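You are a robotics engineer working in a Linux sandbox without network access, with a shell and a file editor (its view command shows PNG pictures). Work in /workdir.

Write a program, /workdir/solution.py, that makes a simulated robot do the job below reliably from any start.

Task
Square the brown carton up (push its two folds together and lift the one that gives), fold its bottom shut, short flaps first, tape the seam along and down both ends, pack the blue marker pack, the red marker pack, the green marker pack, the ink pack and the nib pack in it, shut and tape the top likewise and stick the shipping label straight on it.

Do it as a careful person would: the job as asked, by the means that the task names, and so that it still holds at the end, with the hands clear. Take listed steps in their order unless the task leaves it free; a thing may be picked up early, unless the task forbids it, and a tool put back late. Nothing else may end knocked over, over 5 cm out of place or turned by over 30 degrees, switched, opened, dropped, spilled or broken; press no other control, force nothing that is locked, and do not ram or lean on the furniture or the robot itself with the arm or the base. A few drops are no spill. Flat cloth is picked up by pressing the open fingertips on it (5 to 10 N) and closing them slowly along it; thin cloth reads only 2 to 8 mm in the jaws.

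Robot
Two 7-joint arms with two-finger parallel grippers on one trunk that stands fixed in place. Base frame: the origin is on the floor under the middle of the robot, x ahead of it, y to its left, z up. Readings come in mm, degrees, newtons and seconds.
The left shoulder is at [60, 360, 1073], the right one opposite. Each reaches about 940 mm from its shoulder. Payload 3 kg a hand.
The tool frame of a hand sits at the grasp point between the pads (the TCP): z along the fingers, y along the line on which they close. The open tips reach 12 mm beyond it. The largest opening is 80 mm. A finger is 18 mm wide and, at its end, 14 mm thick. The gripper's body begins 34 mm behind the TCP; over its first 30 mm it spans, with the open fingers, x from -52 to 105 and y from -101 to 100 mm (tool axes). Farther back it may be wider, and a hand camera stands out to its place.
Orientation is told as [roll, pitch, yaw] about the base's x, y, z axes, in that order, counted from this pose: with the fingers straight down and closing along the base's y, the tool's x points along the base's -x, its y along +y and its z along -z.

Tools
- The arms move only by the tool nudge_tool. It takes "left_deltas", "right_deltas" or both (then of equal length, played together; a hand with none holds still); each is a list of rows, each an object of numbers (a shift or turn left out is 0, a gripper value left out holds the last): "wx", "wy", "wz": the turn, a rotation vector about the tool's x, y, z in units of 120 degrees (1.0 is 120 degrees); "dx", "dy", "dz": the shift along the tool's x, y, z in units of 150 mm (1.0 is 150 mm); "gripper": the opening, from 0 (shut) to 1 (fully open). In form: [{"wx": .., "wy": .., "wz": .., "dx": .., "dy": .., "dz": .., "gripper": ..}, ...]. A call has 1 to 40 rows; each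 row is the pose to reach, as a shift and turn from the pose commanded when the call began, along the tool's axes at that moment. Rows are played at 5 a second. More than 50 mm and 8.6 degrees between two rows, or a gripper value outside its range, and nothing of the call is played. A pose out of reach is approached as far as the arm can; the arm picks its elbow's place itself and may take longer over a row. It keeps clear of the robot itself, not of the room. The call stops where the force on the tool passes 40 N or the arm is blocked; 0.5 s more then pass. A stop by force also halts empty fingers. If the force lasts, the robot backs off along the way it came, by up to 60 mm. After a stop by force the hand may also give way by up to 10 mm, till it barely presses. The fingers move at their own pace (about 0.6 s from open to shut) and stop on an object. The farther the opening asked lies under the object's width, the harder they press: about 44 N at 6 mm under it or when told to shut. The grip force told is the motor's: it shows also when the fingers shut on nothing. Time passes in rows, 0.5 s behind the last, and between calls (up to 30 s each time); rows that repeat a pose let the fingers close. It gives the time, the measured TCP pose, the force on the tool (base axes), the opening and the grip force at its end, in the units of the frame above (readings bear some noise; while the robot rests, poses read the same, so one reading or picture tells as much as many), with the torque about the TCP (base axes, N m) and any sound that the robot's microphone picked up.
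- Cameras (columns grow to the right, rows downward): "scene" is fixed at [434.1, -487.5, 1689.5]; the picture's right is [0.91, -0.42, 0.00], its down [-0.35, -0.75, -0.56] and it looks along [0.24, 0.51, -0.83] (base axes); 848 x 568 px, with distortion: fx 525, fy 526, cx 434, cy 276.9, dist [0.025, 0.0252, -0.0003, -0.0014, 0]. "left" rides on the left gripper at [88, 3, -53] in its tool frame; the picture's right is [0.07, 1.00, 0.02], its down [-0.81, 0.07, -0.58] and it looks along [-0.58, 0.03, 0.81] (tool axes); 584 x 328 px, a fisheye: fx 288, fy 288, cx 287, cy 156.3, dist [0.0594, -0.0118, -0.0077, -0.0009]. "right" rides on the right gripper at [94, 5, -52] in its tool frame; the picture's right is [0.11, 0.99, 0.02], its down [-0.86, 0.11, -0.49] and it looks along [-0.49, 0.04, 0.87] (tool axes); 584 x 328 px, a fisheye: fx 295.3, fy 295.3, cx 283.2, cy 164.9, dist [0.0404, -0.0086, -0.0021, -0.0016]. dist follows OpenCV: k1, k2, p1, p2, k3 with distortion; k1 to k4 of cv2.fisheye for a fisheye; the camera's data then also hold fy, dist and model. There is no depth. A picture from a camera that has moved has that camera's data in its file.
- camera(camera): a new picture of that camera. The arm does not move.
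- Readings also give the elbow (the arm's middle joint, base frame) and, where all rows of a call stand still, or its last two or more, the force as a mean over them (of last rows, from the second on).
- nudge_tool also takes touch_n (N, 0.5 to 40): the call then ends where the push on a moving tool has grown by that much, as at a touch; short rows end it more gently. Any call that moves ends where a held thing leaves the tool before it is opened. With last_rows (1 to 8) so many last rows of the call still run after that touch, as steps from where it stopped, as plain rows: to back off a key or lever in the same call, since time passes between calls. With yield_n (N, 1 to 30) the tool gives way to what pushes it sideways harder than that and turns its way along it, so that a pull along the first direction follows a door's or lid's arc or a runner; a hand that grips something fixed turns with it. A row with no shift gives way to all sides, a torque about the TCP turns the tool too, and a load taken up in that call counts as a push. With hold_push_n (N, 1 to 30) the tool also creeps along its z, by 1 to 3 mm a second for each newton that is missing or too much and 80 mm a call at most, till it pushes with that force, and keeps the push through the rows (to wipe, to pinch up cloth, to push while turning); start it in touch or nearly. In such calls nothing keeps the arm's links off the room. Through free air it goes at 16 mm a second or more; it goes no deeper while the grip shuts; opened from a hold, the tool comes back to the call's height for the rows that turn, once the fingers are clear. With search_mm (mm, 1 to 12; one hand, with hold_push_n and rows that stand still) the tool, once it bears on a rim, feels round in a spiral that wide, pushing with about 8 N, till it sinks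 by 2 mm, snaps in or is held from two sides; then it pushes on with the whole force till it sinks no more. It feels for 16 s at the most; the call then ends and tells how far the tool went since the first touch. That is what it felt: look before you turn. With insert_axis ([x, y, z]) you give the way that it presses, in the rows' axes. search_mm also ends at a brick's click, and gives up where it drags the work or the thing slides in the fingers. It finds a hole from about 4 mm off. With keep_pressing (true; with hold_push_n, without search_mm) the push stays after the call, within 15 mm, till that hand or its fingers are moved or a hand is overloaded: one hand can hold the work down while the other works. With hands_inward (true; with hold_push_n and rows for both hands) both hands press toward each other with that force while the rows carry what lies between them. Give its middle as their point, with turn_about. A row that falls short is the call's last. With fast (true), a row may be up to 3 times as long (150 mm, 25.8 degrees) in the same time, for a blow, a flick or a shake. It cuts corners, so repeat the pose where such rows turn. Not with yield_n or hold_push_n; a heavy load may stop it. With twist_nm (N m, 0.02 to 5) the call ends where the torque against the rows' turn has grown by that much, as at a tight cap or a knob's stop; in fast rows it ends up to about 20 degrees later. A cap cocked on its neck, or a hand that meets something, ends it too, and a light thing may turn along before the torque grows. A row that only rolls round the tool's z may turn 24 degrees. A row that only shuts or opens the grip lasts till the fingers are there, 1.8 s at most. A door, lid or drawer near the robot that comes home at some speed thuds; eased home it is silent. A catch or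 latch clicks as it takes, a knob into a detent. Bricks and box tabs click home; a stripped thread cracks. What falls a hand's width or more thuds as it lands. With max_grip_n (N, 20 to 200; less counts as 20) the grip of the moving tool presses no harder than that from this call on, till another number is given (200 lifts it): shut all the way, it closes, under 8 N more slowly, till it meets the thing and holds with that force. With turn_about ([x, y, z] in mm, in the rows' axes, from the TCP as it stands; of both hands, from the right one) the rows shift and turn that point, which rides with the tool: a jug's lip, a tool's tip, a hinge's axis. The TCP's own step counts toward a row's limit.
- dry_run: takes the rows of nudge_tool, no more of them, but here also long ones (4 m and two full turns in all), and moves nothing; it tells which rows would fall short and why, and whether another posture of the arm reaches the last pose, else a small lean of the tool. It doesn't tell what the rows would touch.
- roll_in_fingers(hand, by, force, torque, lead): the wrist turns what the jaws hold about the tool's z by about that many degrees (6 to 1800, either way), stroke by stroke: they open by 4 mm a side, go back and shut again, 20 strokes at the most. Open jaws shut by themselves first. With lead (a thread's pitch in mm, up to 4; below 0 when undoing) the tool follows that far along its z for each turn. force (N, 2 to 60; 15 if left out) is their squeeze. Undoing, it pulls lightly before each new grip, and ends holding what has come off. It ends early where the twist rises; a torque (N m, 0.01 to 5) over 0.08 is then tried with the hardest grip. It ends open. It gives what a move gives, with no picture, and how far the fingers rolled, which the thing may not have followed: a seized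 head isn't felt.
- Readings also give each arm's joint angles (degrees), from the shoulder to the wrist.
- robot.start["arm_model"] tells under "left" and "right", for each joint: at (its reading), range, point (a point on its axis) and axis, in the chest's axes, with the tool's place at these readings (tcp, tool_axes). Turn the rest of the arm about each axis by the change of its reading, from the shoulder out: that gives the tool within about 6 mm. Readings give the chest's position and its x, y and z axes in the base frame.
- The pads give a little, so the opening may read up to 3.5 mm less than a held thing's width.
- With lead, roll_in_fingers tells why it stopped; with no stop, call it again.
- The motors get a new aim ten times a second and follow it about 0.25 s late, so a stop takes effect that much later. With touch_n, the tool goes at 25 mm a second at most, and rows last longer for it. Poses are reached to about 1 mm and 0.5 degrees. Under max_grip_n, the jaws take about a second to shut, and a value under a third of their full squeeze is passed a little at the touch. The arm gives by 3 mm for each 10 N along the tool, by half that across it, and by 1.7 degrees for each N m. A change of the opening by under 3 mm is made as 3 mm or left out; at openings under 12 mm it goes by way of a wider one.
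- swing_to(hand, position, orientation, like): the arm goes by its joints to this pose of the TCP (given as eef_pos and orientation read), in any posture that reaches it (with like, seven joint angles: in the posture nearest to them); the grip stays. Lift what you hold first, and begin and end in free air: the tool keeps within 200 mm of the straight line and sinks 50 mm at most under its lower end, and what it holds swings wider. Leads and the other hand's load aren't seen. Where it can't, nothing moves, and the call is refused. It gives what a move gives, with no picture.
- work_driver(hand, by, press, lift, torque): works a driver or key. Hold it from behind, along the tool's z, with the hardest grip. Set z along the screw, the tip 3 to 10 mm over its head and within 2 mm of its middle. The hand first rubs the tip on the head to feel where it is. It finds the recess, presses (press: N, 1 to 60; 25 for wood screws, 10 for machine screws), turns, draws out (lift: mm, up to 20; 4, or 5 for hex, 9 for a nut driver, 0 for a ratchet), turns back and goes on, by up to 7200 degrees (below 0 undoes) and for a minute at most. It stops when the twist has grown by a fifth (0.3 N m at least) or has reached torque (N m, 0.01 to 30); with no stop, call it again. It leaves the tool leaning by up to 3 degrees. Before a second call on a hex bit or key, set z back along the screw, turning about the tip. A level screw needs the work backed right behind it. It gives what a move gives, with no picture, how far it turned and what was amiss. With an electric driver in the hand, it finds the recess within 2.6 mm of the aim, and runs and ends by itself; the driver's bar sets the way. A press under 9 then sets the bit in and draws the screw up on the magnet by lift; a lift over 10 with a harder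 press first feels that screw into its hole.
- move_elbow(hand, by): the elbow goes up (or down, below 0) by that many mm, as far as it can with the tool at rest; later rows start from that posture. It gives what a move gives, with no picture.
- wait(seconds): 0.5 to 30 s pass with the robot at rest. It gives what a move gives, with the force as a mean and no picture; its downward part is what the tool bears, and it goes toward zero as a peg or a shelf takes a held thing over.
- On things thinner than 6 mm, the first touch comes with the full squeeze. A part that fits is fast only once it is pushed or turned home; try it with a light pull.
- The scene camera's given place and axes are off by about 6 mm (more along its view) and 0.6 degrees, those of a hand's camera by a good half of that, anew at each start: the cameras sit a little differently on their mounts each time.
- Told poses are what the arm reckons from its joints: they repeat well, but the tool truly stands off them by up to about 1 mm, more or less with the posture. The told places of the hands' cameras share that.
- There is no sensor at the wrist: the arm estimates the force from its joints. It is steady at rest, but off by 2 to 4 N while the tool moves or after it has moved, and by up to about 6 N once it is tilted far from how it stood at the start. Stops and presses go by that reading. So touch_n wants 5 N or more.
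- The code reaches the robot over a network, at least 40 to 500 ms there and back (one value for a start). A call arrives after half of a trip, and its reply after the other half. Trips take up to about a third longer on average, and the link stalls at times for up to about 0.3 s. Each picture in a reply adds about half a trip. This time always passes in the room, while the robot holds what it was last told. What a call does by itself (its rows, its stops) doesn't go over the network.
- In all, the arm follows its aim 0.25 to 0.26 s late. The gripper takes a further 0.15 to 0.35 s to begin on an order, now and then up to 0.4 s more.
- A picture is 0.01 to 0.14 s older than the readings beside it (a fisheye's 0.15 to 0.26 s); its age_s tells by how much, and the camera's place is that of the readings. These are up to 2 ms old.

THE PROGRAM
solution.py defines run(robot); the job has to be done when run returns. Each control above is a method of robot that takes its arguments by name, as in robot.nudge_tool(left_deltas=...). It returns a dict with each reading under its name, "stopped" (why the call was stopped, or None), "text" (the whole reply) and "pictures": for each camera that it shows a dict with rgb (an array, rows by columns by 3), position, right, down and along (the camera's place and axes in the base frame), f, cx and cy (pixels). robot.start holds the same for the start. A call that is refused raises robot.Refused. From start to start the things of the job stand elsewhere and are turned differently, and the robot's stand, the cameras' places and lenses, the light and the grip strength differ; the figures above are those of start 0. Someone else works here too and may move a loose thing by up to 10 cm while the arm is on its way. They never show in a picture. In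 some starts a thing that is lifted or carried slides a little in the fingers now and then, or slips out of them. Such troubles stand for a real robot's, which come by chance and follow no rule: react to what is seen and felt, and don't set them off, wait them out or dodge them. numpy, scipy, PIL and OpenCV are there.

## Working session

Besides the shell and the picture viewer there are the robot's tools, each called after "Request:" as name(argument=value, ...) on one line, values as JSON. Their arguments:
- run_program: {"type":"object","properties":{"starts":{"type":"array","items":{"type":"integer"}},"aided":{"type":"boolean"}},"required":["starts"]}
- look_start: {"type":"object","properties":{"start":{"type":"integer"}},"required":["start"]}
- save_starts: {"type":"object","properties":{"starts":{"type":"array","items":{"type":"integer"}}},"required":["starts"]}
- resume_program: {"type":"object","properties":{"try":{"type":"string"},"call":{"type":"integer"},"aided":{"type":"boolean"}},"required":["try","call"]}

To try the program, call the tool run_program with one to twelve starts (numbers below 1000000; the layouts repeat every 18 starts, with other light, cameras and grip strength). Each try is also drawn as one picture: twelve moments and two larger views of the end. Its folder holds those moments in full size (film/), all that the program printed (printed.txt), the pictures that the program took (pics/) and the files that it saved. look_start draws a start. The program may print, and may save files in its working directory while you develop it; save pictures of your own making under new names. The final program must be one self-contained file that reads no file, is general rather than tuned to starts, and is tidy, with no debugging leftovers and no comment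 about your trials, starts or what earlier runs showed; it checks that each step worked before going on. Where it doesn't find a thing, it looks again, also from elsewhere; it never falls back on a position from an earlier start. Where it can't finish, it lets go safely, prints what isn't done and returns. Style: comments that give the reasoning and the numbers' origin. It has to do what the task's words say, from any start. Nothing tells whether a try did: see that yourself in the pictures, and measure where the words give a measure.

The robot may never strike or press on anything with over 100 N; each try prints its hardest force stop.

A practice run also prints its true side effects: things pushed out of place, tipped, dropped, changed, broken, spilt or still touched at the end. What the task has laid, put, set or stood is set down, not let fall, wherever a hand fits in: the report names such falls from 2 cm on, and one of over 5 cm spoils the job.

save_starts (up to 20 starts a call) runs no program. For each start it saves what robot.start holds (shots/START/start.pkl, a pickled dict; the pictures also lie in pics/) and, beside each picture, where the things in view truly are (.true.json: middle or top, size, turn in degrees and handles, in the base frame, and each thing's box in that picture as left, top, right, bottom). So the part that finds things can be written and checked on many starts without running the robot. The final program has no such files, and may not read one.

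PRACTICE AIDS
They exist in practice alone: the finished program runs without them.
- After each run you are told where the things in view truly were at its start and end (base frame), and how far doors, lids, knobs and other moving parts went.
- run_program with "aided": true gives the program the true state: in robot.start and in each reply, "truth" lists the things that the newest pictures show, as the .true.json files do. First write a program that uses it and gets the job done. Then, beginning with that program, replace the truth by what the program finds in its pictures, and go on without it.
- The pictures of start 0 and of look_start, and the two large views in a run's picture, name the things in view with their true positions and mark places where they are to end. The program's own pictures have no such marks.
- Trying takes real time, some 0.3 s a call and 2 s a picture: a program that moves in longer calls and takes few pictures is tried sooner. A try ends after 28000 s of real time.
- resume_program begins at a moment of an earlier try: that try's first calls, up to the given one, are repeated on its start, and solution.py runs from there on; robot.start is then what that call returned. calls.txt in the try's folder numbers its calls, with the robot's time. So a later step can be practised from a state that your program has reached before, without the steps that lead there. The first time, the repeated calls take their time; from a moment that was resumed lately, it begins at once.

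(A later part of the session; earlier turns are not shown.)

```bash
cd /workdir/dev; cat src/10_geometry.py src/15_models.py src/20_arms.py
```

```text
"""Squares a flat carton up, shuts and tapes its bottom, packs it, shuts, tapes and labels its top.

Lengths are in mm, angles in degrees, forces in N. A pose is a 4 x 4 matrix, so that
`box @ at(0, 0, 50) @ DOWN` reads: 50 mm over the box's foot, fingers straight down.
"""
import contextlib
import itertools
import re

import cv2
import numpy as np
from scipy.optimize import least_squares, minimize
from scipy.spatial.transform import Rotation


# ------------------------------------------------------------------------------------ geometry

def at(x=0.0, y=0.0, z=0.0):
    pose = np.eye(4)
    pose[:3, 3] = x, y, z
    return pose


def turned(vector):
    pose = np.eye(4)
    pose[:3, :3] = cv2.Rodrigues(np.radians(np.array(vector, float)))[0]
    return pose


def rx(angle):
    return turned((angle, 0, 0))


def ry(angle):
    return turned((0, angle, 0))


def rz(angle):
    return turned((0, 0, angle))


def sin(angle):
    return np.sin(np.radians(angle))


def cos(angle):
    return np.cos(np.radians(angle))


def wrap(angle, period=360):
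    return (angle + period / 2) % period - period / 2


def bearing(vector):
    return np.degrees(np.arctan2(vector[1], vector[0]))


def place(pose):
    return pose[:3, 3]


def yaw(pose):
    return bearing(pose[:, 0])


def turn_of(pose):
    return Rotation.from_matrix(pose[:3, :3]).as_rotvec(degrees=True)


def apply(pose, points):
    return np.asarray(points, float) @ pose[:3, :3].T + pose[:3, 3]


def placed(pose, parts):
    return [apply(pose, part) for part in parts]


def slid(pose, x, y, heading):
    """The pose shifted over the table and turned on the spot."""
    return at(x, y) @ at(*place(pose)) @ rz(heading) @ at(*-place(pose)) @ pose


def blend(a, b, share):
    """The pose that lies this share of the straight way, and of the shortest turn, from a to b."""
    return at(*(place(b) - place(a)) * share) @ a @ turned(turn_of(inv(a) @ b) * share)


def block(xs, ys, zs):
    """All combinations of the given coordinates: with two of each, the corners of a block."""
    return np.array(list(itertools.product(xs, ys, zs)), float)


inv, norm = np.linalg.inv, np.linalg.norm
DOWN = ry(180)  # fingers down, closing along y, the hand's camera toward -x
DOWNWARD = np.array([0.0, 0.0, -1.0])
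SIDE = {'left': 1, 'right': -1}
OTHER = {'left': 'right', 'right': 'left'}


class Setback(Exception):
    """A step did not go as planned."""


# ------------------------------------------------------------------------- sizes of the things

# The erected carton. Its frame stands on the table under its middle; x runs along the seam.
HALF_L, HALF_W, CARD, FLAP = 112.0, 77.0, 3.5, 74.0  # half length and width to the card's middle
TUBE = 251.0                                          # from flap tips to flap tips
FOLD = 185.0                                          # the flat carton, middle to either fold

# The tape gun as it lies on its side: x toward its nose, z up, origin under its middle.
HUB = np.array([(38.5 + 36 * cos(a), 10.5 + 36 * sin(a), 54) for a in range(0, 360, 15)])
HANDLE = block((-154, -30), (-29, -5), (15, 43))
GUN = [block((-14, 91), (-42, 63), (0, 58)), block((91, 154), (-63, -10), (0, 55)), block((-154, -14), (-29, -5), (0, 43))]
GUN_ROOM = block((-190, 20), (-118, 84), (0, 300))  # what the palm sweeps as it takes the gun up

# The label's frame lies in its middle; its end toward -x sticks out of the feeder.
LABEL = block((-57, 57), (-38, 38), (0,))
FEEDER = block((-33, 87), (-60, 60), (-75, 0))

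# Each pack's colour and nominal size; the true size, some percent off, is measured.
PACKS = {'blue marker pack': ('blue', (150, 53, 22)), 'red marker pack': ('red', (150, 53, 22)),
         'green marker pack': ('green', (150, 53, 22)), 'ink pack': ('yellow', (76, 43, 41)),
         'nib pack': ('white', (76, 43, 41))}


def brick(length, width, height):
    return block((-length / 2, length / 2), (-width / 2, width / 2), (0, height))


# The flat carton, its bottom flaps toward -x: the walls, the back flaps on top and the front flaps below.
FLAT = [block((-50.5, 50.5), (-FOLD, FOLD), (2, 8)), block((-TUBE / 2, TUBE / 2), (2.5 - FOLD, 35), (8, 11)),
        block((-TUBE / 2, TUBE / 2), (0, FOLD - 2.5), (CARD,)), block((-122, 122), (0, FOLD - 2.5), (9,))]


def lying_tube(angle):
    """The carton on its front wall, its side walls raised by this angle. Origin under that wall."""
    return np.vstack([block((-TUBE / 2, TUBE / 2), np.array((-113.5, 113.5)) - k * 2 * HALF_W * cos(angle),
                            (k * (2 * HALF_W * sin(angle) + CARD),)) for k in (0, 1)])


def standing_box(hinge, longs, shorts, skew=0.0):
    """The standing carton up to the long flaps' hinges, and its upper flaps. Their angles count
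    inward from upright and are given for the -y and +y, and for the -x and +x flap."""
    leaf = lambda half: block((-half, half), (-CARD / 2, CARD / 2), (0, FLAP))
    parts = [brick(2 * HALF_L + CARD, 2 * HALF_W + CARD, hinge - 2)]
    parts += [apply(at(0, s * HALF_W, hinge) @ rx(s * angle), leaf(107.5)) for s, angle in zip((-1, 1), longs)]
    parts += [apply(at(s * HALF_L, 0, hinge - CARD) @ ry(-s * angle) @ rz(90), leaf(72.5)) for s, angle in zip((-1, 1), shorts)]
    return [part + part[:, 1:2] * (sin(skew), cos(skew) - 1, 0) for part in parts]


# Height of the long flaps' hinges: upside down on its open top flaps, and upright on its shut bottom.
HINGE_BOTTOM, HINGE_TOP = 177.0, 106.0


# ---------------------------------------------------------------------------------------- arms

SHOULDER = {hand: np.array([60, 360 * side, 1073]) for hand, side in SIDE.items()}
ELBOW_UP = [20, 30, 0, 100, 0, 60, -45]  # joint angles; the last is the middle of its range


class Arms:
    """Turns poses in the base frame into the rows of nudge_tool, and keeps the latest readings."""

    def __init__(self, robot):
        self.robot = robot
        self.reply = robot.start
        self.aim = {hand: self.pose(hand) for hand in SIDE}
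        self.heard = []
        self.model, self.first = robot.start['arm_model'], dict(self.aim)

    def pose(self, hand):
        roll, pitch, heading = self.reply[hand + '_orientation']
        return at(*self.reply[hand + '_eef_pos']) @ rz(heading) @ ry(pitch) @ rx(roll) @ DOWN

    def gap(self, hand):
        return self.reply[hand + '_finger_gap']

    def holds(self, hand):
        return self.reply[hand + '_grip_force'] > 8 and self.gap(hand) > 0.8

    def torque(self, hand):
        return np.array(self.reply[hand + '_torque'], float)

    def lag(self, hand):
        """How far the hand is held off its aim. The arm is a spring, so this tells of contact
        without the drift of the force reading."""
        return place(self.pose(hand)) - place(self.aim[hand])

    def move(self, ways, step=40, turn=8, settle=0, **options):
        """ways: for each hand a stop or a list of stops; a stop is a pose, or (pose, opening).
        Both hands pass their n-th stops together. step and turn are the most a row may take."""
        ways = {hand: way if isinstance(way, list) else [way] for hand, way in ways.items()}
        rows, last = [], {hand: self.aim[hand] for hand in ways}
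        for n in range(max(map(len, ways.values()))):
            stops = {hand: way[min(n, len(way) - 1)] for hand, way in ways.items()}
            stops = {hand: s if isinstance(s, tuple) else (s, None) for hand, s in stops.items()}
            legs = [inv(last[hand]) @ pose for hand, (pose, _) in stops.items()]
            count = 1 + int(max(max(norm(place(leg)) / step, norm(turn_of(leg)) / turn) for leg in legs))
            rows += [{hand: (blend(last[hand], pose, (k + 1) / count), gap) for hand, (pose, gap) in stops.items()}
                     for k in range(count)]
            last = {hand: pose for hand, (pose, _) in stops.items()}
        rows += rows[-1:] * settle
        for first in range(0, len(rows), 40):
            self._play(rows[first:first + 40], options)

    def _play(self, rows, options):
        deltas = {hand + '_deltas': [self._delta(hand, *row[hand]) for row in rows] for hand in rows[0]}
        self._note(self.robot.nudge_tool(**deltas, **options), {hand: pose for hand, (pose, _) in rows[-1].items()})

    def tool(self, hand, joints):
        """The hand's pose at these joint angles."""
        model, pose = self.model[hand], at()
        for point, axis, change in zip(model['point'], model['axis'], np.subtract(joints, model['at'])):
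            point = np.add(point, self.reply['chest position'])
            pose = pose @ at(*point) @ turned(np.multiply(axis, change)) @ at(*-point)
        return pose @ self.first[hand]

    def posture(self, hand, pose):
        """Joint angles for this pose, with the elbow up and all joints well off their stops."""
        low, high = np.transpose(self.model[hand]['range'])

        def faults(joints):
            miss = inv(pose) @ self.tool(hand, joints)
            return np.r_[place(miss), 4 * turn_of(miss), (joints - ELBOW_UP) * (1, 1, 2, 0.5, 1, 1, 0.3) / 100,
                         2 * ((2 * joints - low - high) / (high - low)) ** 8]

        seeds = [ELBOW_UP[:4] + [twist, 60, roll] for twist, roll in ((0, -150), (0, 60), (80, -45), (-80, -45))]
        return min((least_squares(faults, seed, ftol=1e-3, max_nfev=40) for seed in seeds), key=lambda found: found.cost).x

    def swing(self, hand, pose, joints):
        """Goes by the joints, which a straight move may leave twisted. Tells whether there was a way."""
        angles = Rotation.from_matrix((pose @ DOWN)[:3, :3]).as_euler('xyz', degrees=True)
        try:
            reply = self.robot.swing_to(hand=hand, position=place(pose).tolist(), orientation=angles.tolist(), like=joints.tolist())
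        except self.robot.Refused:
            return False
        self._note(reply, {hand: pose})
        return True

    def _note(self, reply, goals):
        self.reply, text = reply, reply['text']
        self.heard += re.findall(r'\b(rip|snap)\b', text)
        why = reply['stopped'] or ('out of reach' if 'out of reach' in text else None)
        for hand, pose in goals.items():
            self.aim[hand] = self.pose(hand) if why else pose
        if why:
            raise Setback(f'the arm stopped ({why})')

    def _delta(self, hand, pose, gap):
        leg = inv(self.aim[hand]) @ pose
        delta = dict(zip(('dx', 'dy', 'dz', 'wx', 'wy', 'wz'), np.r_[place(leg) / 150, turn_of(leg) / 120].tolist()))
        if gap is not None:
            delta['gripper'] = float(np.clip(gap / 80, 0, 1))
        return delta

    def grip(self, hand, gap, **options):
        self.move({hand: (self.aim[hand], gap)}, settle=3, **options)
        return self.gap(hand)

    def held_off(self, hand, direction):
        return -self.lag(hand) @ direction

    def press(self, hand, direction, depth, most):
        """Goes on until something holds the hand this far off its aim (about 2 N for each mm)."""
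        gone = 0
        while (missing := depth - self.held_off(hand, direction)) > 0.7:
            if gone > most:
                raise Setback('found nothing to press on')
            self.move({hand: at(*direction * missing) @ self.aim[hand]}, step=4, settle=2)
            gone += missing


def spare_reach(hand, pose):
    """How much farther the arm could stretch. By the arm model the wrist lies 207 mm behind the
    TCP and 88 mm to one side, and gets no farther than 719 mm from the shoulder."""
    x, y, z = apply(inv(pose), SHOULDER[hand])
    return 719 - np.hypot(np.hypot(x, y) - 88, z + 207)


def drawn_in(hand, pose):
    """A pose in free air, moved level toward the shoulder as far as the arm needs."""
    while spare_reach(hand, pose) < 15:
        pose = at(*(SHOULDER[hand] - place(pose))[:2] / 200) @ pose
    return pose


def hand_points(pose, gap):
    """Points on the fingers, the palm, the box beside it, the camera and the flange."""
    fingers = [block((-9, 0, 9), (s * gap / 2, s * (gap / 2 + thick)), (z,))
               for s in (1, -1) for z, thick in ((12, 14), (-7, 17), (-22, 26))]
    return apply(pose, np.vstack(fingers + [
        block((-20, 20), range(-100, 101, 20), (-34, -95)), block((-52,), (-16, 16), (-44,)),
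        block((75, 110), (-12, 12), (-48, -82)), block((-45, 0, 45), (-45, 0, 45), (-110, -160))]))


def clearance(points, obstacles):
    """The least distance of the points from the obstacles (pose, corners of a block); below 0 inside."""
    least = np.inf
    for pose, corners in obstacles:
        local = apply(inv(pose), points)
        out = np.maximum(corners.min(0) - local, local - corners.max(0))
        least = min(least, (norm(np.maximum(out, 0), axis=1) + np.minimum(out.max(1), 0)).min())
    return least


def surface(corners):
    """Points at most 20 mm apart on the edges of a block."""
    low, high = corners.min(0), corners.max(0)
    points = block(*(np.linspace(a, b, 2 + int((b - a) / 20)) for a, b in zip(low, high)))
    return points[((points == low) | (points == high)).sum(1) > 1]
```

```bash
cd /workdir/dev; cat src/30_vision.py src/40_poses.py
```

```text
# -------------------------------------------------------------------------------------- vision

# Middle and half width of the hue, and the saturation of an edge pixel that is half table.
HUES = {'brown': (29, 16, 0.27), 'red': (0, 18, 0.42), 'green': (138, 35, 0.27),
        'blue': (219, 30, 0.33), 'yellow': (50, 13, 0.5)}


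def camera_pose(picture):
    pose = at(*picture['position'])
    axes = np.column_stack([picture[key] for key in ('right', 'down', 'along')])
    pose[:3, :3] = Rotation.from_matrix(axes).as_matrix()
    return pose


def ramp(value, width):
    return np.clip(0.5 + value / width, 0, 1).astype(np.float32)


def filled(shape, outlines):
    """A mask with the convex hull of each set of picture points filled in."""
    mask = np.zeros(shape, np.uint8)
    for points in outlines:
        cv2.fillConvexPoly(mask, cv2.convexHull(np.round(points * 16).astype(np.int32)), 1, shift=4)
    return mask


def sheet(xs, ys, z):
    """A level grid of points, x along its columns and y along its rows."""
    return np.dstack(np.broadcast_arrays(*np.meshgrid(xs, ys), float(z)))


class View:
    """One picture of a hand's fisheye camera."""

    def __init__(self, hand, picture, tool, gap):
        self.hand, self.rgb, self.pose = hand, picture['rgb'].astype(np.float32), camera_pose(picture)
        self.lens = np.array([[picture['f'], 0, picture['cx']], [0, picture['fy'], picture['cy']], [0, 0, 1]])
        self.dist = np.array(picture['dist'], float)
        fingers = [np.vstack([block((-12, 12), (s * (gap / 2 - 5), s * (gap / 2 + 20)), (16,)),
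                              block((-16, 16), (s * (gap / 2 - 5), s * (gap / 2 + 40)), (-25,))]) for s in (1, -1)]
        self.clear = 1 - filled(self.rgb.shape[:2], [self.pixels(apply(tool, f)) for f in fingers]).astype(np.float32)

    def pixels(self, points):
        x, y, z = np.moveaxis(apply(inv(self.pose), points), -1, 0)
        off = np.hypot(x, y) + 1e-9
        angle = np.arctan2(off, z)
        scale = angle * np.polyval(np.r_[self.dist[::-1], 1], np.minimum(angle, 1.3) ** 2) / off
        return np.stack([x * scale, y * scale], -1) * np.diag(self.lens)[:2] + self.lens[:2, 2]

    def sample(self, layer, points):
        return cv2.remap(layer, self.pixels(points).astype(np.float32), None, cv2.INTER_LINEAR)

    def balance(self, table):
        """Scales the colours so that the grey table top reads 1: that takes out light and colour cast."""
        ground = sheet(range(540, 950, 10), range(-550, 550, 10), table)
        seen = self.sample(self.rgb, ground)[self.sample(self.clear, ground) > 0.99]
        grey = seen[seen[:, 0] < 1.25 * seen[:, 2]]
        self.rgb = self.rgb / np.median(grey if len(grey) > 50 else self.rgb.reshape(-1, 3), axis=0)

    def evidence(self, colour):
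        """+1 where the picture has this colour, -1 where it has not, 0 behind the hand's own fingers."""
        hue, saturation, value = cv2.split(cv2.cvtColor(cv2.GaussianBlur(self.rgb, (0, 0), 0.6), cv2.COLOR_RGB2HSV))
        if colour == 'white':
            brightest = np.maximum(cv2.dilate(value, None, iterations=25), 2)
            mask = ramp(value / brightest - 0.76, 0.4) * ramp(0.28 - saturation, 0.1)
        else:
            middle, width, least = HUES[colour]
            glare = np.maximum(value, 1) if colour != 'brown' else 1  # on glossy things it adds white
            mask = ramp(saturation * glare - least, 0.25) * ramp(width - abs(wrap(hue - middle)), 6)
        if colour != 'brown':  # all other patches are convex, so what print and glare take out is filled in
            outlines = cv2.findContours((mask > 0.6).astype(np.uint8), cv2.RETR_EXTERNAL, cv2.CHAIN_APPROX_SIMPLE)[0]
            mask = np.maximum(mask, filled(mask.shape, outlines))
        return (2 * mask - 1) * self.clear


def from_above(views, colour, points):
    """The mean evidence of the views at these points."""
    seen = sum(view.sample(view.clear, points) for view in views)
    return sum(view.sample(view.evidence(colour), points) for view in views) / np.maximum(seen, 1)


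def showing(views, colour, pose, corners):
    """The mean evidence on the top of a block."""
    low, high = corners.min(0), corners.max(0)
    return from_above(views, colour, apply(pose, sheet(*np.linspace(low, high, 30).T[:2], high[2]))).mean()


def search(views, colour, parts, floor, xs, ys, yaws):
    """Slides the thing's plan over the views. The best pose has the colour inside and none around."""
    cell = 3
    xs, ys = np.arange(*xs, cell), np.arange(*ys, cell)
    plan = from_above(views, colour, sheet(xs, ys, floor + np.vstack(parts)[:, 2].mean()))
    half = int(norm(np.vstack(parts)[:, :2], axis=1).max() / cell) + 8
    found = []
    for angle in yaws:
        inside = filled((2 * half + 1,) * 2, [apply(rz(angle), part)[:, :2] / cell + half for part in parts])
        around = cv2.dilate(inside, None, iterations=7) - cv2.dilate(inside, None, iterations=2)
        match = cv2.filter2D(plan, -1, inside / inside.sum() - around / around.sum())
        _, best, _, (column, row) = cv2.minMaxLoc(match)
        found.append((best, xs[column], ys[row], angle))
    return max(found)[1:]


def fit(views, colour, shape, guess, spread):
    """Varies shape's arguments until its outline covers the most of the colour and the least else.
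    shape gives convex parts in the base frame; spread is the first step of each argument.
    Returns the arguments and the mean evidence within the outline (1 is a full match)."""
    points = np.vstack(shape(*guess))
    middle = (points.min(0) + points.max(0)) / 2
    reach = norm(points - middle, axis=1).max() + 4 * max(spread)
    crops = []
    for view in views:  # redrawn as by a pinhole camera aimed at the thing, so straight edges stay straight
        ray = middle - place(view.pose)
        camera = at(*place(view.pose)) @ rz(bearing(ray)) @ ry(np.degrees(np.arccos(ray[2] / norm(ray)))) @ rz(20)
        half = int(500 * min(reach / norm(ray), 0.8))
        grid = np.arange(-half, half + 1)
        crop = view.sample(view.evidence(colour), apply(camera, sheet(grid, grid, 500)))
        if crop.any():
            crops.append((inv(camera), half, crop))

    def covered(steps):
        parts = shape(*guess + steps * spread)
        for to_camera, half, crop in crops:
            outlines = [500 * p[:, :2] / p[:, 2:] + half for p in (apply(to_camera, part) for part in parts)]
            yield crop[filled(crop.shape, outlines).view(bool)]

    steps = np.zeros(len(guess))
    for size in (1, -0.5, 0.2):
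        simplex = np.vstack([steps, steps + size * np.eye(len(steps))])
        steps = minimize(lambda s: -sum(float(c.sum()) for c in covered(s)), steps, method='Nelder-Mead',
                         options={'initial_simplex': simplex, 'xatol': abs(size) / 12, 'fatol': np.inf}).x
    inside = np.concatenate([[0], *covered(steps)])
    return guess + steps * spread, inside.sum() / max(np.count_nonzero(inside), 200)


def mount_errors(views, height):
    """The cameras sit a few mm off their told places. Rays to the same detail from several views
    have to meet; this gives the shift and turn of each camera that makes them do so."""
    ground = sheet(range(450, 1100), range(-600, 600), height)
    sift, details = cv2.SIFT_create(600, contrastThreshold=0.012, enable_precise_upscale=True), []
    for view in views:  # in plans of the table the details stand the same way up in all views
        grey = np.clip(110 * np.sqrt(view.sample(view.rgb, ground).mean(2)), 0, 255).astype(np.uint8)
        usable = cv2.erode((view.sample(view.clear, ground) > 0.99).astype(np.uint8), None, iterations=12)
        spots = {spot.pt: cv2.KeyPoint(*spot.pt, spot.size, 0, 0, spot.octave) for spot in sift.detect(grey, usable)}
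        spots, looks = sift.compute(grey, [spot for spot in spots.values() if spot.size < 14])
        details.append((np.array([(*spot.pt, 0) for spot in spots]).reshape(-1, 3) + ground[0, 0], looks))
    pairs = []
    for (i, (here, a)), (j, (there, b)) in itertools.combinations(enumerate(details), 2):
        if len(here) and len(there):
            near = (norm(here[:, None] - there, axis=2) < 70).astype(np.uint8)
            pairs += [(i, j, *here[m[0].queryIdx], *there[m[0].trainIdx]) for m in cv2.BFMatcher().knnMatch(a, b, 2, near)
                      if len(m) == 2 and m[0].distance < min(0.75 * m[1].distance, 260)]
    if len(pairs) < 60:
        raise Setback('too few details to check the cameras by')
    pairs = np.array(pairs)

    def errors(x):
        return {hand: at(*x[6 * n:6 * n + 3] * 3) @ turned(x[6 * n + 3:6 * n + 6] * 0.35) for n, hand in enumerate(SIDE)}

    def misses(x, limit):
        error = errors(x)
        change = np.array([view.pose @ error[view.hand] @ inv(view.pose) for view in views])
        eyes, rays = np.array([place(view.pose) for view in views]), []
        for index, points in ((pairs[:, 0].astype(int), pairs[:, 2:5]), (pairs[:, 1].astype(int), pairs[:, 5:])):
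            rays += [np.einsum('nij,nj->ni', change[index, :3, :3], p) + change[index, :3, 3] for p in (eyes[index], points)]
        across = np.cross(rays[1] - rays[0], rays[3] - rays[2])
        miss = np.sum((rays[2] - rays[0]) * across, 1) / norm(across, axis=1)
        # False pairs count no more than limit. x is in units of the told error and is itself kept small.
        return np.r_[miss / np.hypot(1, miss / limit), 0.7 * x]

    x = np.zeros(12)
    for limit in (4, 1.5, 0.7):
        x = least_squares(misses, x, args=(limit,)).x
    return errors(x)


def near_edge(views, table):
    """The table's near edge, as a pose with x pointing onto the table: the sharpest long step from
    the lighter floor to the dark top."""
    found = []
    for angle in range(-14, 15):
        ground = apply(at(500, 0, 0) @ rz(angle), sheet(range(-120, 120, 2), range(-400, 400, 8), table))
        steps = []
        for view in views:
            light = np.log(view.sample(view.rgb[..., 2], ground) + 0.1)
            light[view.sample(view.clear, ground) < 0.99] = np.nan
            steps.append(np.clip(light[:, :-3] - light[:, 3:], -0.15, 0.15))
        profile = np.nansum(steps, axis=(0, 1))
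        found.append((profile.max(), angle, 2 * profile.argmax() - 117))
    _, angle, x = max(found)
    return at(500, 0, table) @ rz(angle) @ at(x)


def bare_places(views, lid):
    """Counts the places along the seam and 50 mm down both ends that look no different from the card
    beside them. Tape is more orange, or paler where it glares. lid lies in the middle of the top."""
    end = HALF_L + CARD / 2
    places = [lid @ at(along) for along in np.linspace(-102, 102, 12)]
    places += [lid @ at(s * end, 0, -down) @ ry(s * 90) for s in (1, -1) for down in (12, 30, 48)]
    patches = [sheet(range(-4, 5), np.r_[-far:-near, near:far], 0) for near, far in ((7, 16), (32, 42))]

    def taped(view, spot):
        inside, beside = (view.sample(view.rgb, apply(spot, patch)).mean((0, 1)) + 0.05 for patch in patches)
        in_sight = apply(inv(spot), place(view.pose))[2] > 0 and all(view.sample(view.clear, apply(spot, p)).all() for p in patches)
        return in_sight and norm(np.log(inside / beside)) > 0.15

    return sum(not any(taped(view, spot) for view in views) for spot in places)


class Eyes:
    def __init__(self, robot, arms):
        self.robot, self.arms = robot, arms
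        self.mount = {hand: inv(arms.pose(hand)) @ camera_pose(robot.start['pictures'][hand]) for hand in SIDE}
        self.error = {hand: at() for hand in SIDE}

    def viewpoint(self, hand, attitude, target, distance):
        """The hand's pose, turned as given, from which its camera looks at target."""
        return drawn_in(hand, at(*target - apply(attitude @ self.mount[hand], (0, 0, distance))) @ attitude)

    def shoot(self, hand, table):
        view = View(hand, self.robot.camera(camera=hand)['pictures'][hand], self.arms.pose(hand), self.arms.gap(hand))
        view.pose = view.pose @ self.error[hand]
        view.balance(table)
        return view


# ------------------------------------------------------------- hand poses, in each thing's frame

def squaring_poses(angle, squeeze, sink=0.0):
    """Both hands at the flat carton's folds, the right fold lifted till the walls stand at angle.

    Only the pads have friction, so the right hand is open and lifts with the pad of its outer
    finger. The left one is shut and leans out of the rising wall's way; the carton is walked to
    the right meanwhile, which keeps that hand's camera over the ground that the flat carton had.
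    """
    walk = np.interp(angle, (20, 50, 85), (0, 45, 125))
    lean = np.interp(angle, (35, 85), (7, 33))
    left = at(0, FOLD - squeeze / 2 - walk, 1.3 + 18 * sin(lean)) @ rx(-lean) @ rz(-90) @ DOWN @ at(9, 0, -12)
    fold = (150 - FOLD - 150 * cos(angle) - CARD * sin(angle) + squeeze / 2 - walk, 2.3 + 150 * sin(angle) - sink)
    return {'left': left, 'right': at(0, *fold) @ rx(5) @ DOWN @ at(0, 40, -12)}


def lying_pinch(angle):
    """Level fingers 26 mm over the lying carton's upper bottom flap."""
    return at(26 - TUBE / 2, -2 * HALF_W * cos(angle), 2 * HALF_W * sin(angle) + CARD / 2) @ ry(-90) @ rz(90) @ DOWN


def top_pinch(hinge, angle):
    """The same hold on the back flap of the standing carton."""
    return at(0, HALF_W, hinge) @ rx(angle) @ at(z=FLAP - 26) @ rz(180) @ DOWN


END_PINCH = at(HALF_L, 0, HINGE_TOP - CARD + FLAP - 26) @ rz(90) @ DOWN  # likewise on a short top flap


def clasp(side, gap):
    """Level fingertips on a long wall, this far off it; they stand 36 mm apart to pass on a turn."""
    return at(-65, side * (HALF_W + CARD / 2 + 12 + gap), 150) @ ry(-45) @ rx(-90 * side) @ rz(90 * side) @ DOWN


def fold_out_stroke(hand, side, angle):
    """Shut fingers inside a long top flap that is bent this far out. The far hand ends leaning
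    toward the robot, for reach; each leans a little to its own side, away from the other arm."""
    lean = np.interp(angle, (0, 110), (8, -10) if side == 1 else (25, 10))
    tip = apply(at(0, side * HALF_W, HINGE_TOP - 2) @ rx(-side * angle), (0, -10 * side, 55))
    return at(*tip) @ ry(-8 * SIDE[hand]) @ rx(-side * lean) @ rz(-90 * side) @ DOWN @ at(z=-9)


def side_pinch(hinge, side, angle, back=0.0):
    """Fingers along the hinge, on the near end of a long flap. Rolling the hand folds the flap
    without a sideways push, which would slide the light carton away."""
    lean = np.interp(angle, (-45, 0), (95, 78)) if side == 1 else 78  # saves reach at the far flap
    return at(-100 - back, side * HALF_W, hinge) @ rx(side * angle) @ at(z=62) @ ry(-lean) @ rz(180) @ DOWN


def short_flap_stroke(hinge, end):
    """Shut fingers come from outside and carry a short flap to about 115 degrees; it springs back
    to half of that. Each stage: tip inward and up from the hinge, and the outward lean that keeps
    the two palms apart. 30 mm off the seam, a long flap passes between palm and camera."""
    stages = [(-40, 110, 5), (-36, 56, 5), (-14, 54, 12), (12, 47, 28), (32, 34, 40), (42, 18, 44), (42, 6, 44), (40, -3, 44)]
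    return [at(end * (HALF_L - inward), -30, hinge - CARD + up) @ ry(end * lean) @ rz(90) @ DOWN @ at(z=-12)
            for inward, up, lean in stages]


def hold_shorts(hinge, tilt=0.0, out=54.0, up=1.0):
    """The open hand on both short flaps. Tilted, its far finger is down and the near one still up."""
    return at(out, -40, hinge - CARD + up) @ ry(tilt) @ rz(90) @ DOWN @ at(0, 54, -12)


# The flaps' tips are farther apart than the fingers open, so the far finger takes its flap down first.
HOLD_SHORTS = [(25, 68, 50), (25, 56, 30), (25, 46, 8), (18, 46, 6), (10, 50, 4), (0, 54, 1)]


def press_long(hinge, side, angle):
    """Both tips of the open hand on a long flap, 58 mm from its hinge."""
    tip = apply(at(15, side * HALF_W, hinge) @ rx(side * angle), (0, side * CARD / 2, 58))
    return at(*tip) @ at(0, 5 * side) @ rz(90) @ DOWN @ at(z=-12)


def straddle(hinge, up):
    """A finger on each long flap at the near end, leaning out of the tape gun's way."""
    return at(-80, 0, hinge + up) @ ry(-25) @ DOWN


def hold_top(hinge):
    """Shut fingers on the back long flap, leaning out of the tape gun's way."""
    return at(20, 48, hinge + 14) @ rx(-20) @ DOWN


# The gun is taken at the front of its handle, near its weight; farther back it swivels in the fingers.
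GUN_GRIP = at(-43, -17, 31) @ ry(-8) @ DOWN

# It is then stood up on its nose, which the table bears, so that it hangs straight when it is lifted.
GUN_RISE = [at(145 - back, -50, up) @ ry(tilt) @ at(-145, 50) @ GUN_GRIP
            for tilt, back, up in [(tilt, 3.5 * tilt, tilt / 15) for tilt in range(0, 46, 5)] + [(55, 220, 100)]]

ROLLER_AT_END = HALF_L + CARD / 2 + 12  # the middle of the roller when it touches an end wall


def roller(along, height, lean):
    """The hand that holds the gun nose down with the middle of its roller at this point of the seam."""
    return at(along, 0, height) @ ry(lean + 90) @ rx(90) @ at(-141.5, 50.5, -29) @ GUN_GRIP


GUN_ASIDE = at(0, -230) @ roller(0, 150, 0)

# The palm is wider than the carton and stops on its rim, with the TCP this high over the table.
DEEPEST = HINGE_TOP + 4 - 34

# Blue and red lie side by side, green on blue, ink and nibs on red. For each pack: how far from its
# end it is held, the hand's place along the seam (camera and palm have to pass the short flaps), its
# side, its heading (11 degrees bring a marker pack's far end to the wall), and the packs below it.
BERTHS = {'blue marker pack': (12, 48, 1, -11, 0), 'red marker pack': (12, -48, -1, 169, 0),
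          'green marker pack': (12, 50, 1, -11, 1), 'ink pack': (44, -50, -1, 169, 1), 'nib pack': (57, 7, -1, -11, 1)}


def packing_poses(name, scale):
    """The hand on the pack as it lies, going into the carton, and letting go. A marker pack is taken
    at a slant, so that its far end has come down when the upright hand is as deep as it gets."""
    inset, along, side, heading, below = BERTHS[name]
    length, width, height = np.array(PACKS[name][1]) * scale
    span = length - inset * scale
    above = DEEPEST - 2 * CARD - below * 22 * scale - height
    slant = np.degrees(np.arcsin(above / span)) if 'marker' in name else 0
    # 47 mm from the middle, the finger's thick root just clears the wall.
    berth = at(along, side * (47 - width / 2), DEEPEST) @ rz(heading) @ DOWN
    # Side by side, two packs fit only if each is brought right up to its wall once it is inside.
    snug = at() if below else at(-5, 4) @ rz(1)
    return at(span - length / 2, 0, height) @ ry(slant) @ DOWN, at(z=50) @ berth, berth @ snug


def shifting_grips(size, to_shoulder):
    """Holds anywhere along a pack, upright or leaning toward the shoulder for reach. The higher
    fingertip stays 8 mm under the pack's top."""
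    length, width, height = size
    for lean, along in itertools.product((0, 7, 14, 20, 25, 30, 40), (0, 0.17, -0.17, 0.34, -0.34)):
        roll, pitch = -lean * sin(to_shoulder), lean * cos(to_shoulder)
        yield at(along * length, 0, height - 8 + 12 * cos(lean) - abs(width / 2 * sin(roll))) @ rx(roll) @ ry(pitch) @ DOWN


# The left camera sees the top and the near end, the right one the top and the far end.
TAPE_VIEWS = {'left': at(-170, 10, 105) @ ry(-12) @ DOWN, 'right': at(205, -105, 150) @ rz(105) @ rx(-15) @ ry(-12) @ DOWN}

# The shutting fingers bend the label's free end up by 35 degrees; any flatter, the palm would meet the table.
LABEL_PINCH = at(-43, 0, 17) @ ry(-55) @ rz(90) @ DOWN

# High on its own side, the last joint in the middle of its range.
REST = {hand: at(450, 400 * side, 1080) @ rz(-45 * side) @ DOWN for hand, side in SIDE.items()}
```

```bash
cd /workdir/dev; sed -n 1,380p src/50_job.py
```

```text
# ------------------------------------------------------------------------------------- the job

# The seam's headings. Across the table, each hand has one end of the carton to itself. For taping
# it points at the robot, as the right wrist can hold the gun upright only from the side.
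ACROSS, ALONG = -90, -15


class Job:
    def __init__(self, robot):
        self.arms = Arms(robot)
        self.eyes = Eyes(robot, self.arms)
        self.table = 740.0  # a usual table, good enough to aim the first pictures; then seen and felt
        self.edge = None
        self.scale = 1.0    # of the packs
        self.where = {}     # poses of the loose things on the table
        self.box = None     # the carton's pose
        self.hinge = None   # the height of its upper long flaps' hinges, once it stands
        self.gun_home = []  # where the gun lay, if it had to be slid aside
        self.gun_slip = 0.0  # how far it has slid down in the fingers
        self.tallest = 80   # the height of the tallest thing on the table

    def steps(self):
        def shutting(side):
            return [(f'folding the short {side} flaps', self.fold_shorts), (f'folding the long {side} flaps', self.fold_longs),
                    (f'turning the {side} seam to the robot', self.turn_box), (f'taping the {side}', self.tape_seam)]

        return [('looking the table over', self.survey), ('squaring the carton up', self.square_up),
                ('standing the carton up', self.stand_up), *shutting('bottom'), ('tipping the carton', self.tumble),
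                ('standing the carton on its bottom', self.stand_upright), ('folding the long top flaps out', self.fold_out),
                *((f'packing the {name}', lambda name=name: self.pack(name)) for name in PACKS), *shutting('top'),
                ('sliding the tape gun to where it lay', self.return_gun), ('laying the label on', self.lay_label),
                ('pressing the label down', self.press_label), ('taking the hands away', lambda: self.rest(*SIDE))]

    def work(self):
        steps = self.steps()
        while steps and any(self.attempt(*steps[0]) for _ in range(3)):
            del steps[0]
        if steps:
            print('not done:', ', '.join(name for name, _ in steps))

    def attempt(self, name, step):
        """Every step begins with a look and ends with a check, so it can simply be tried again."""
        try:
            step()
            return True
        except (Setback, self.arms.robot.Refused) as trouble:
            print(f'{name}: {trouble}')
        for hand in SIDE:
            with contextlib.suppress(Setback, self.arms.robot.Refused):
                self.back_off(hand)
        return False

    def back_off(self, hand):
        """Lowers what the hand holds until it stands on something, lets go and withdraws."""
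        arms = self.arms
        if arms.holds(hand):
            with contextlib.suppress(Setback):  # the touch that ends this move is what is wanted
                arms.move({hand: at(z=self.table - place(arms.aim[hand])[2]) @ arms.aim[hand]}, step=10, touch_n=7)
        self.let_go(hand, arms.gap(hand) + 8)
        self.rest(hand)

    # -- moving

    def travel(self, goals, hang=0, **options):
        """Takes hands to their goals (pose, opening): up, across over everything, and down. There is
        room for a load that hangs this far below the fingers, and for the 50 mm that a swing may sink."""
        def raised(hand, pose):
            return drawn_in(hand, at(z=max(0, self.table + self.tallest + hang + 60 - hand_points(pose, 80)[:, 2].min())) @ pose)

        arms = self.arms
        low = [hand for hand in goals if not np.allclose(raised(hand, arms.aim[hand]), arms.aim[hand])]
        if low:
            arms.move({hand: raised(hand, arms.aim[hand]) for hand in low})
        # The hand whose goal is farther from the other hand goes first.
        for hand in sorted(goals, key=lambda hand: -norm(place(goals[hand][0] - arms.aim[OTHER[hand]]))):
            goal = goals[hand][0]
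            start, end = arms.aim[hand], raised(hand, goal)
            before, after = np.array(arms.reply[hand + '_joint angles']), arms.posture(hand, goal)
            if not np.allclose(start, end) and not arms.swing(hand, end, after):
                # A straight way then, turning as the joints would: the shortest turn may run into a stop.
                turns = {share: arms.tool(hand, before + share * (after - before)) for share in (0.25, 0.5, 0.75)}
                arms.move({hand: [raised(hand, at(*place(blend(start, end, share) - turn)) @ turn) for share, turn in turns.items()] + [end]})
        arms.move({hand: [(raised(hand, goal), gap), goal] for hand, (goal, gap) in goals.items()}, **options)

    def rest(self, *hands):
        self.travel({hand: (REST[hand], 80) for hand in hands})

    def pinch(self, hand, pose):
        self.arms.move({hand: pose}, step=10, settle=1)
        if not 0.8 < self.arms.grip(hand, 0) < 2 * CARD:
            self.let_go(hand)
            raise Setback('the fingers missed the flap')

    def let_go(self, hand, gap=30):
        self.arms.grip(hand, gap)
        self.arms.move({hand: self.arms.aim[hand] @ at(z=-50)}, step=15)

    # -- looking

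    def look(self, aims):
        """aims: for each hand its attitude, the point that its camera is to look at, and from how far."""
        self.travel({hand: (self.eyes.viewpoint(hand, *aim), 80) for hand, aim in aims.items()}, settle=3)
        return [self.eyes.shoot(hand, self.table) for hand in aims]

    def watch(self, height, hands=SIDE):
        """Looks at the carton from high on the hand's own side. The hand's heading there is the middle
        of its last joint's range, so every work pose is reached from it by the shortest turn."""
        target = place(self.box) + (0, 0, height)
        return self.look({hand: (rz(-60 * SIDE[hand]) @ ry(-height / 10) @ DOWN, target, 480) for hand in hands})

    def locate(self, views, name, around=None):
        """Finds a thing that lies on the table: anywhere on its side, or within 150 mm of a pose."""
        colour, parts, floor, ys, yaws = self.looks(name)
        xs = (430, 1080)
        if around is not None:
            xs, ys = ((c - 270, c + 270) for c in place(around)[:2])
        guess = search(views, colour, parts, floor, xs, ys, yaws)
        (x, y, heading), match = fit(views, colour, lambda x, y, heading: placed(at(x, y, floor) @ rz(heading), parts),
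                                     np.array(guess, float), np.array([5, 5, 3]))
        if match < 0.35:
            raise Setback(f'the {name} is not to be seen')
        return at(x, y, floor) @ rz(heading)

    def confirm(self, name, *hands):
        """A last look before the hand goes down, as someone may have moved the thing meanwhile."""
        views, (colour, parts, *_) = [self.eyes.shoot(hand, self.table) for hand in hands], self.looks(name)
        old = self.where.get(name, self.box)
        new, outline = self.locate(views, name, old), np.vstack(parts)
        if norm(place(new - old)) > 10 and showing(views, colour, new, outline) > showing(views, colour, old, outline) + 0.1:
            raise Setback(f'the {name} has been moved')

    def looks(self, name):
        if name == 'flat carton':
            return 'brown', FLAT, self.table, (-450, 500), range(-45, 46, 5)
        if name == 'tape gun':
            return 'red', [HUB, HANDLE], self.table, (-650, 50), range(-70, 71, 5)
        if name == 'label':
            return 'white', [LABEL], self.table + 75, (-680, -150), range(-60, 61, 6)
        colour, size = PACKS[name]
        corners = brick(*size) * self.scale
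        # The white pack's sides, in shade, are as grey as the table: only its top counts.
        return colour, [corners[1::2] if colour == 'white' else corners], self.table, (min(place(self.box)[1] - 90, 0), 700), range(0, 180, 10)

    def obstacles(self, *but):
        shapes = {'tape gun': GUN, 'label': [FEEDER, LABEL], **{name: [brick(*size) * self.scale] for name, (_, size) in PACKS.items()}}
        return [(pose, part) for name, pose in self.where.items() if name not in but for part in shapes[name]]

    def on_table(self, points):
        return apply(inv(self.edge), points)[:, 0].min()

    def survey(self):
        """Five pictures by each hand, turned well apart. They overlap on the printed packs, which
        serve to check both cameras. Each aim: heading, pitch, roll, y looked at, distance."""
        rounds = [((0, 0, 0, 300, 430), (0, 0, 0, -300, 430)),
                  ((45, 0, 0, 300, 450), (-45, 0, 0, -380, 450)),
                  ((-90, 0, 0, 180, 450), (90, 30, 0, -350, 380)),
                  ((-90, 35, 0, 380, 350), (90, 0, 0, -50, 430)),
                  ((-20, 0, -25, 280, 420), (50, -10, 0, 200, 450))]
        views = []
        for aims in rounds:
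            views += self.look({hand: (rz(heading) @ ry(pitch) @ rx(roll) @ DOWN, (750, y, self.table), distance)
                                for hand, (heading, pitch, roll, y, distance) in zip(SIDE, aims)})
        errors = mount_errors(views, self.table + 20)
        self.eyes.error = {hand: self.eyes.error[hand] @ errors[hand] for hand in SIDE}
        for view in views:
            view.pose = view.pose @ errors[view.hand]
        flat = self.locate(views, 'flat carton')
        (x, y, self.table, heading), _ = fit(views, 'brown', lambda x, y, z, heading: placed(at(x, y, z) @ rz(heading), FLAT),
                                             np.r_[place(flat), yaw(flat)], np.array([4, 4, 6, 1]))
        self.box = at(x, y, self.table) @ rz(heading)
        self.edge = near_edge(views, self.table)
        self.where = {name: self.locate(views, name) for name in (*PACKS, 'tape gun', 'label')}
        scales = [fit(views, colour, lambda x, y, k: [apply(self.where[name] @ at(x, y), brick(*size) * k)],
                      np.array([0, 0, 1.0]), np.array([2, 2, 0.04]))[0][2] for name, (colour, size) in PACKS.items()]
        self.scale = np.median(scales)

    # -- squaring up

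    def room_at_folds(self, flat):
        first, last = squaring_poses(2, -16), squaring_poses(133, 0)
        hands = np.vstack([hand_points(flat @ first['left'], 0), hand_points(flat @ first['right'], 80)])
        reach = min(spare_reach(hand, flat @ poses[hand]) for poses in (first, last) for hand in SIDE)
        return min(clearance(hands, self.obstacles()), reach, self.on_table(apply(flat, brick(110, 2 * FOLD, 0))))

    def make_room(self):
        """Slides the flat carton under the fingertips to where both hands fit beside its folds."""
        start, rim, obstacles = self.box, surface(np.vstack(FLAT)), self.obstacles()
        tight = min(clearance(apply(start, rim), obstacles), 5)

        def merit(goal):
            way = min(clearance(apply(blend(start, goal, share), rim), obstacles) for share in (0.15, 0.4, 0.7, 1))
            return (min(self.room_at_folds(goal), 16) + 2 * min(way - tight, 0)
                    - 0.02 * norm(place(goal) - place(start)) - 0.03 * abs(yaw(goal) - yaw(start)))

        goal = max((at(x, y) @ start @ rz(turn) for x in range(-120, 41, 20) for y in range(-60, 61, 10) for turn in (-14, -7, 0, 7, 14)), key=merit)
        tips = at(-30, 0, 12) @ DOWN
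        hand = max(SIDE, key=lambda hand: spare_reach(hand, start @ tips))
        self.travel({OTHER[hand]: (REST[OTHER[hand]], 80), hand: (at(z=200) @ start @ tips, 80)}, settle=3)
        self.confirm('flat carton', hand)
        self.arms.move({hand: at(z=40) @ start @ tips})
        self.arms.move({hand: at(z=10) @ start @ tips}, step=8, settle=2)
        self.arms.press(hand, DOWNWARD, 4, 20)
        self.arms.move({hand: goal @ inv(start) @ self.arms.aim[hand]}, step=8, turn=2, settle=2)
        self.arms.move({hand: at(z=150) @ goal @ tips})
        self.box = goal

    def square_up(self):
        for attempt in range(4):
            self.box = self.locate(self.watch(0), 'flat carton')
            if attempt == 3 or self.room_at_folds(self.box) > 10 - 3 * attempt:
                break
            self.make_room()
        arms = self.arms
        beside = {hand: self.box @ pose for hand, pose in squaring_poses(2, -16).items()}
        self.travel({hand: (at(z=170) @ beside[hand], 80) for hand in SIDE}, settle=3)
        self.confirm('flat carton', *SIDE)
        arms.move({hand: (at(z=30) @ beside[hand], 80 * (hand == 'right')) for hand in SIDE}, step=25)
        arms.move(beside, step=8, settle=2)
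        # The folds are only 7 mm thick, so each hand feels for the table by itself.
        felt = {}
        for hand in SIDE:
            arms.press(hand, DOWNWARD, 3, 20)
            felt[hand] = hand_points(arms.pose(hand), arms.gap(hand))[:, 2].min()
            arms.move({hand: at(z=felt[hand] - self.table) @ beside[hand]})
        flat = {hand: at(z=felt[hand] - self.table) @ self.box for hand in SIDE}
        self.table = np.mean(list(felt.values()))

        def lift(stages, hands=SIDE):
            arms.move({hand: [flat[hand] @ squaring_poses(*stage)[hand] for stage in stages] for hand in hands}, step=5, turn=3, settle=2)

        # 26 mm of overlap make about 23 N. The right fold then gives, and needs less the higher it gets.
        lift([(2, 26)])
        lift([(4, 26, 1), (8, 23, 2), (14, 15, 3.5), (22, 10, 5), (32, 8, 5)])
        lift([(angle, 7, 5) for angle in range(40, 81, 10)] + [(88, 4, 11)])
        # The walls spring back by 56 degrees, so the right hand bends them on to just short of their stop.
        arms.move({'left': self.box @ at(0, 130, 170) @ inv(self.box) @ arms.aim['left']})
        lift([(angle, 0, np.interp(angle, (100, 120), (11, 7))) for angle in range(93, 134, 8)], ['right'])
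        lift([(angle, -4, -6) for angle in range(125, 60, -10)], ['right'])
        arms.move({'right': at(0, -10, 120) @ arms.aim['right']})
        self.box = self.box @ at(0, -50, self.table - place(self.box)[2])
        self.tallest = 2 * HALF_W + CARD
        self.find_tube()

    def find_tube(self):
        """Measures where the lying carton is, and tells how steeply its walls stand."""
        shape = lambda x, y, heading, angle: [apply(slid(self.box, x, y, heading), lying_tube(angle))]
        (x, y, heading, angle), match = fit(self.watch(70), 'brown', shape, np.array([0, 0, 0, 75.0]), np.array([15, 15, 5, 10]))
        if match < 0.75 or not 60 < angle < 110:
            raise Setback('the carton does not lie open')
        self.box = slid(self.box, x, y, heading)
        return angle

    # -- standing up

    def station(self, heading, needs, keep_free=()):
        """The carton's best place: on the table, clear of the things, and with each needed
        (hand, pose on the carton) within reach. The tightest of these margins counts the most."""
        rim, obstacles = surface(brick(2 * HALF_L, 2 * HALF_W, 20)), self.obstacles()
        hands = np.vstack([hand_points(pose, 30) for _, pose in needs])

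        def merit(box):
            margins = [clearance(apply(box, rim), obstacles + list(keep_free)) - 10, self.on_table(apply(box, rim * (0.88, 1, 1))) + 5,
                       clearance(apply(box, hands), obstacles)] + [spare_reach(hand, box @ pose) / 2 for hand, pose in needs]
            return -sum(np.exp(-margin / 12) for margin in margins)

        return max((at(x, y, self.table) @ rz(heading) for x in range(590, 701, 10) for y in range(-140, 161, 10)), key=merit)

    def folding_station(self):
        needs = [(hand, short_flap_stroke(self.hinge, -side)[-1]) for hand, side in SIDE.items()]
        return self.station(ACROSS, needs + [('right', top_pinch(self.hinge, 0)), ('left', side_pinch(self.hinge, 1, 70, 50))])

    def stand_up(self):
        """The right hand takes the upper bottom flap and stands the carton on its open top."""
        angle = self.find_tube()
        self.hinge = HINGE_BOTTOM
        self.stand(self.box @ lying_pinch(angle), top_pinch(self.hinge, 0))
        self.box = self.box @ at(-HALF_W * cos(angle))

    def stand(self, flap, hold):
        """Takes the lying carton by the flap on top, lets it swing down and stands it across the table."""
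        self.travel({'left': (REST['left'], 80), 'right': (flap @ at(z=-70), 50)})
        self.pinch('right', flap)
        self.box = self.folding_station()
        # The hand rises as it turns down, so that the carton's lowest edge stays off the table.
        self.arms.move({'right': [at(z=rise) @ flap @ rx(-turn) for turn, rise in ((0, 15), (30, 120), (60, 170), (90, 170))]
                        + [at(z=85) @ self.box @ hold]}, step=20, turn=6, settle=2)
        self.arms.move({'right': self.box @ hold}, step=10, settle=2)
        self.let_go('right')
        self.tallest, self.longs, self.shorts = self.hinge + FLAP, (0, 0), (0, 0)

    # -- flaps

    def find_box(self):
        """Measures where the carton is, and how its long flaps stand."""
        shape = lambda x, y, heading, *longs: placed(slid(self.box, x, y, heading), standing_box(self.hinge, longs, self.shorts))
        for spread in (8, 20, 30):
            (x, y, heading, *longs), match = fit(self.watch(self.hinge), 'brown', shape, np.array([0.0, 0, 0, *self.longs]),
                                                 np.array([spread, spread, spread / 2, 8, 8]))
            self.box = slid(self.box, x, y, heading)
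            if match > 0.4 and np.hypot(x, y) < 30:  # packs inside take up to half of the match
                self.longs = longs
                return
        raise Setback('the carton does not stand as it should')

    def fold_shorts(self):
        """Both short flaps at once: the two pushes cancel, where one alone would slide or shear the
        carton. Going in between the long flaps, the short ones draw it fully square."""
        if self.hinge == HINGE_TOP:
            self.find_box()
        strokes = {hand: [self.box @ pose for pose in short_flap_stroke(self.hinge, -side)] for hand, side in SIDE.items()}
        self.travel({hand: (stroke[0], 0) for hand, stroke in strokes.items()})
        self.arms.move({hand: stroke[1] for hand, stroke in strokes.items()}, step=20)
        self.arms.move({hand: stroke[2:] for hand, stroke in strokes.items()}, step=7, turn=4, settle=2)
        short = max(norm(self.arms.lag(hand)) for hand in strokes)
        self.arms.move({hand: at(z=110) @ stroke[-1] for hand, stroke in strokes.items()}, step=20)
        if short > 7:
            raise Setback('a short flap jammed')
        self.shorts = (55, 55)

    def fold_longs(self):
        """The short flaps have sprung half open and would block the long ones, so the open right
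        hand holds both down until the first long flap covers them."""
        self.find_box()
        arms, box, hinge, (front, back) = self.arms, self.box, self.hinge, self.longs

        def roll(side, start, end):
            arms.move({'left': [box @ side_pinch(hinge, side, angle) for angle in np.linspace(start, end, 2 + int(abs(end - start) / 5))]}, settle=1)

        def crease(side):
            """The finger under the flap is in the way of the last 20 degrees, so the right hand takes over.
            A flap that has been bent outward springs back farther and is pressed right down."""
            last = 94 if hinge == HINGE_TOP else 87
            arms.move({'right': [at(z=55) @ box @ press_long(hinge, side, 60), box @ press_long(hinge, side, 56)]}, step=15)
            self.let_go('left', 14)
            arms.move({'right': [box @ press_long(hinge, side, angle) for angle in (70, last)]}, step=5, settle=2)
            arms.move({'right': [box @ press_long(hinge, side, 55), at(z=70) @ box @ press_long(hinge, side, 45)]}, step=12)

        back = max(back, -45)  # the wrist rolls no farther out; the jaws draw a flap up that lies lower
        self.travel({'left': (box @ side_pinch(hinge, 1, back, 50), 36 - back / 2), 'right': (box @ hold_shorts(hinge, 25, 72, 120), 80)})
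        self.pinch('left', box @ side_pinch(hinge, 1, back))
        arms.move({'right': [box @ hold_shorts(hinge, *stage) for stage in HOLD_SHORTS]}, step=7, settle=2)
        roll(1, back, 60)
        arms.move({'right': box @ hold_shorts(hinge, up=90)}, step=20)
        crease(1)
        arms.move({'left': (box @ side_pinch(hinge, -1, front, 50), 36)})
        self.pinch('left', box @ side_pinch(hinge, -1, front))
        roll(-1, front, 60)
        crease(-1)
        self.longs, self.shorts = (33, 33), (85, 85)

    def turn_box(self):
        """The right hand takes the back flap and slides the carton round for taping."""
        self.find_box()
        hold = top_pinch(self.hinge, min(self.longs[1], 36))  # leaning more, the palm would meet the front wall
        needs = [('right', roller(HALF_L + 40, self.hinge - 55, 0)), ('left', hold_top(self.hinge))]
        goal = self.station(ALONG, needs, [(self.gun_place(self.obstacles('tape gun')), GUN_ROOM), (self.where['tape gun'], GUN_ROOM)])
        self.travel({'left': (REST['left'], 80), 'right': (self.box @ hold @ at(z=-55), 36)})
        self.pinch('right', self.box @ hold)
        self.arms.move({'right': [at(z=2) @ blend(self.box, goal, share) @ hold for share in np.linspace(0, 1, 16)] + [goal @ hold]}, step=10, settle=1)
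        self.let_go('right')
        self.box = goal

    # -- taping

    def gun_place(self, obstacles):
        """Where the gun lies, if the hand has room to stand it up there; else the nearest such place."""
        start, body = self.where['tape gun'], np.vstack([surface(part) for part in GUN])
        swept = np.vstack([points for pose in GUN_RISE[::2] for points in (hand_points(pose, 56), apply(pose @ inv(GUN_GRIP), body))])

        def room(gun):
            way = min(clearance(apply(blend(start, gun, share), body), obstacles) for share in (0.3, 0.6))
            return min(clearance(apply(gun, swept), obstacles), way + 5, spare_reach('right', gun @ GUN_RISE[-1]) - 5,
                       self.on_table(apply(gun, GUN[0])) - 60)

        if room(start) > 6:
            return start
        return max((slid(start, x, y, turn) for x in range(-140, 61, 20) for y in range(-120, 121, 15) for turn in (-20, -10, 0, 10, 20)),
                   key=lambda gun: min(room(gun), 16) - 0.02 * norm(place(gun - start)) - 0.03 * abs(yaw(gun) - yaw(start)))
```

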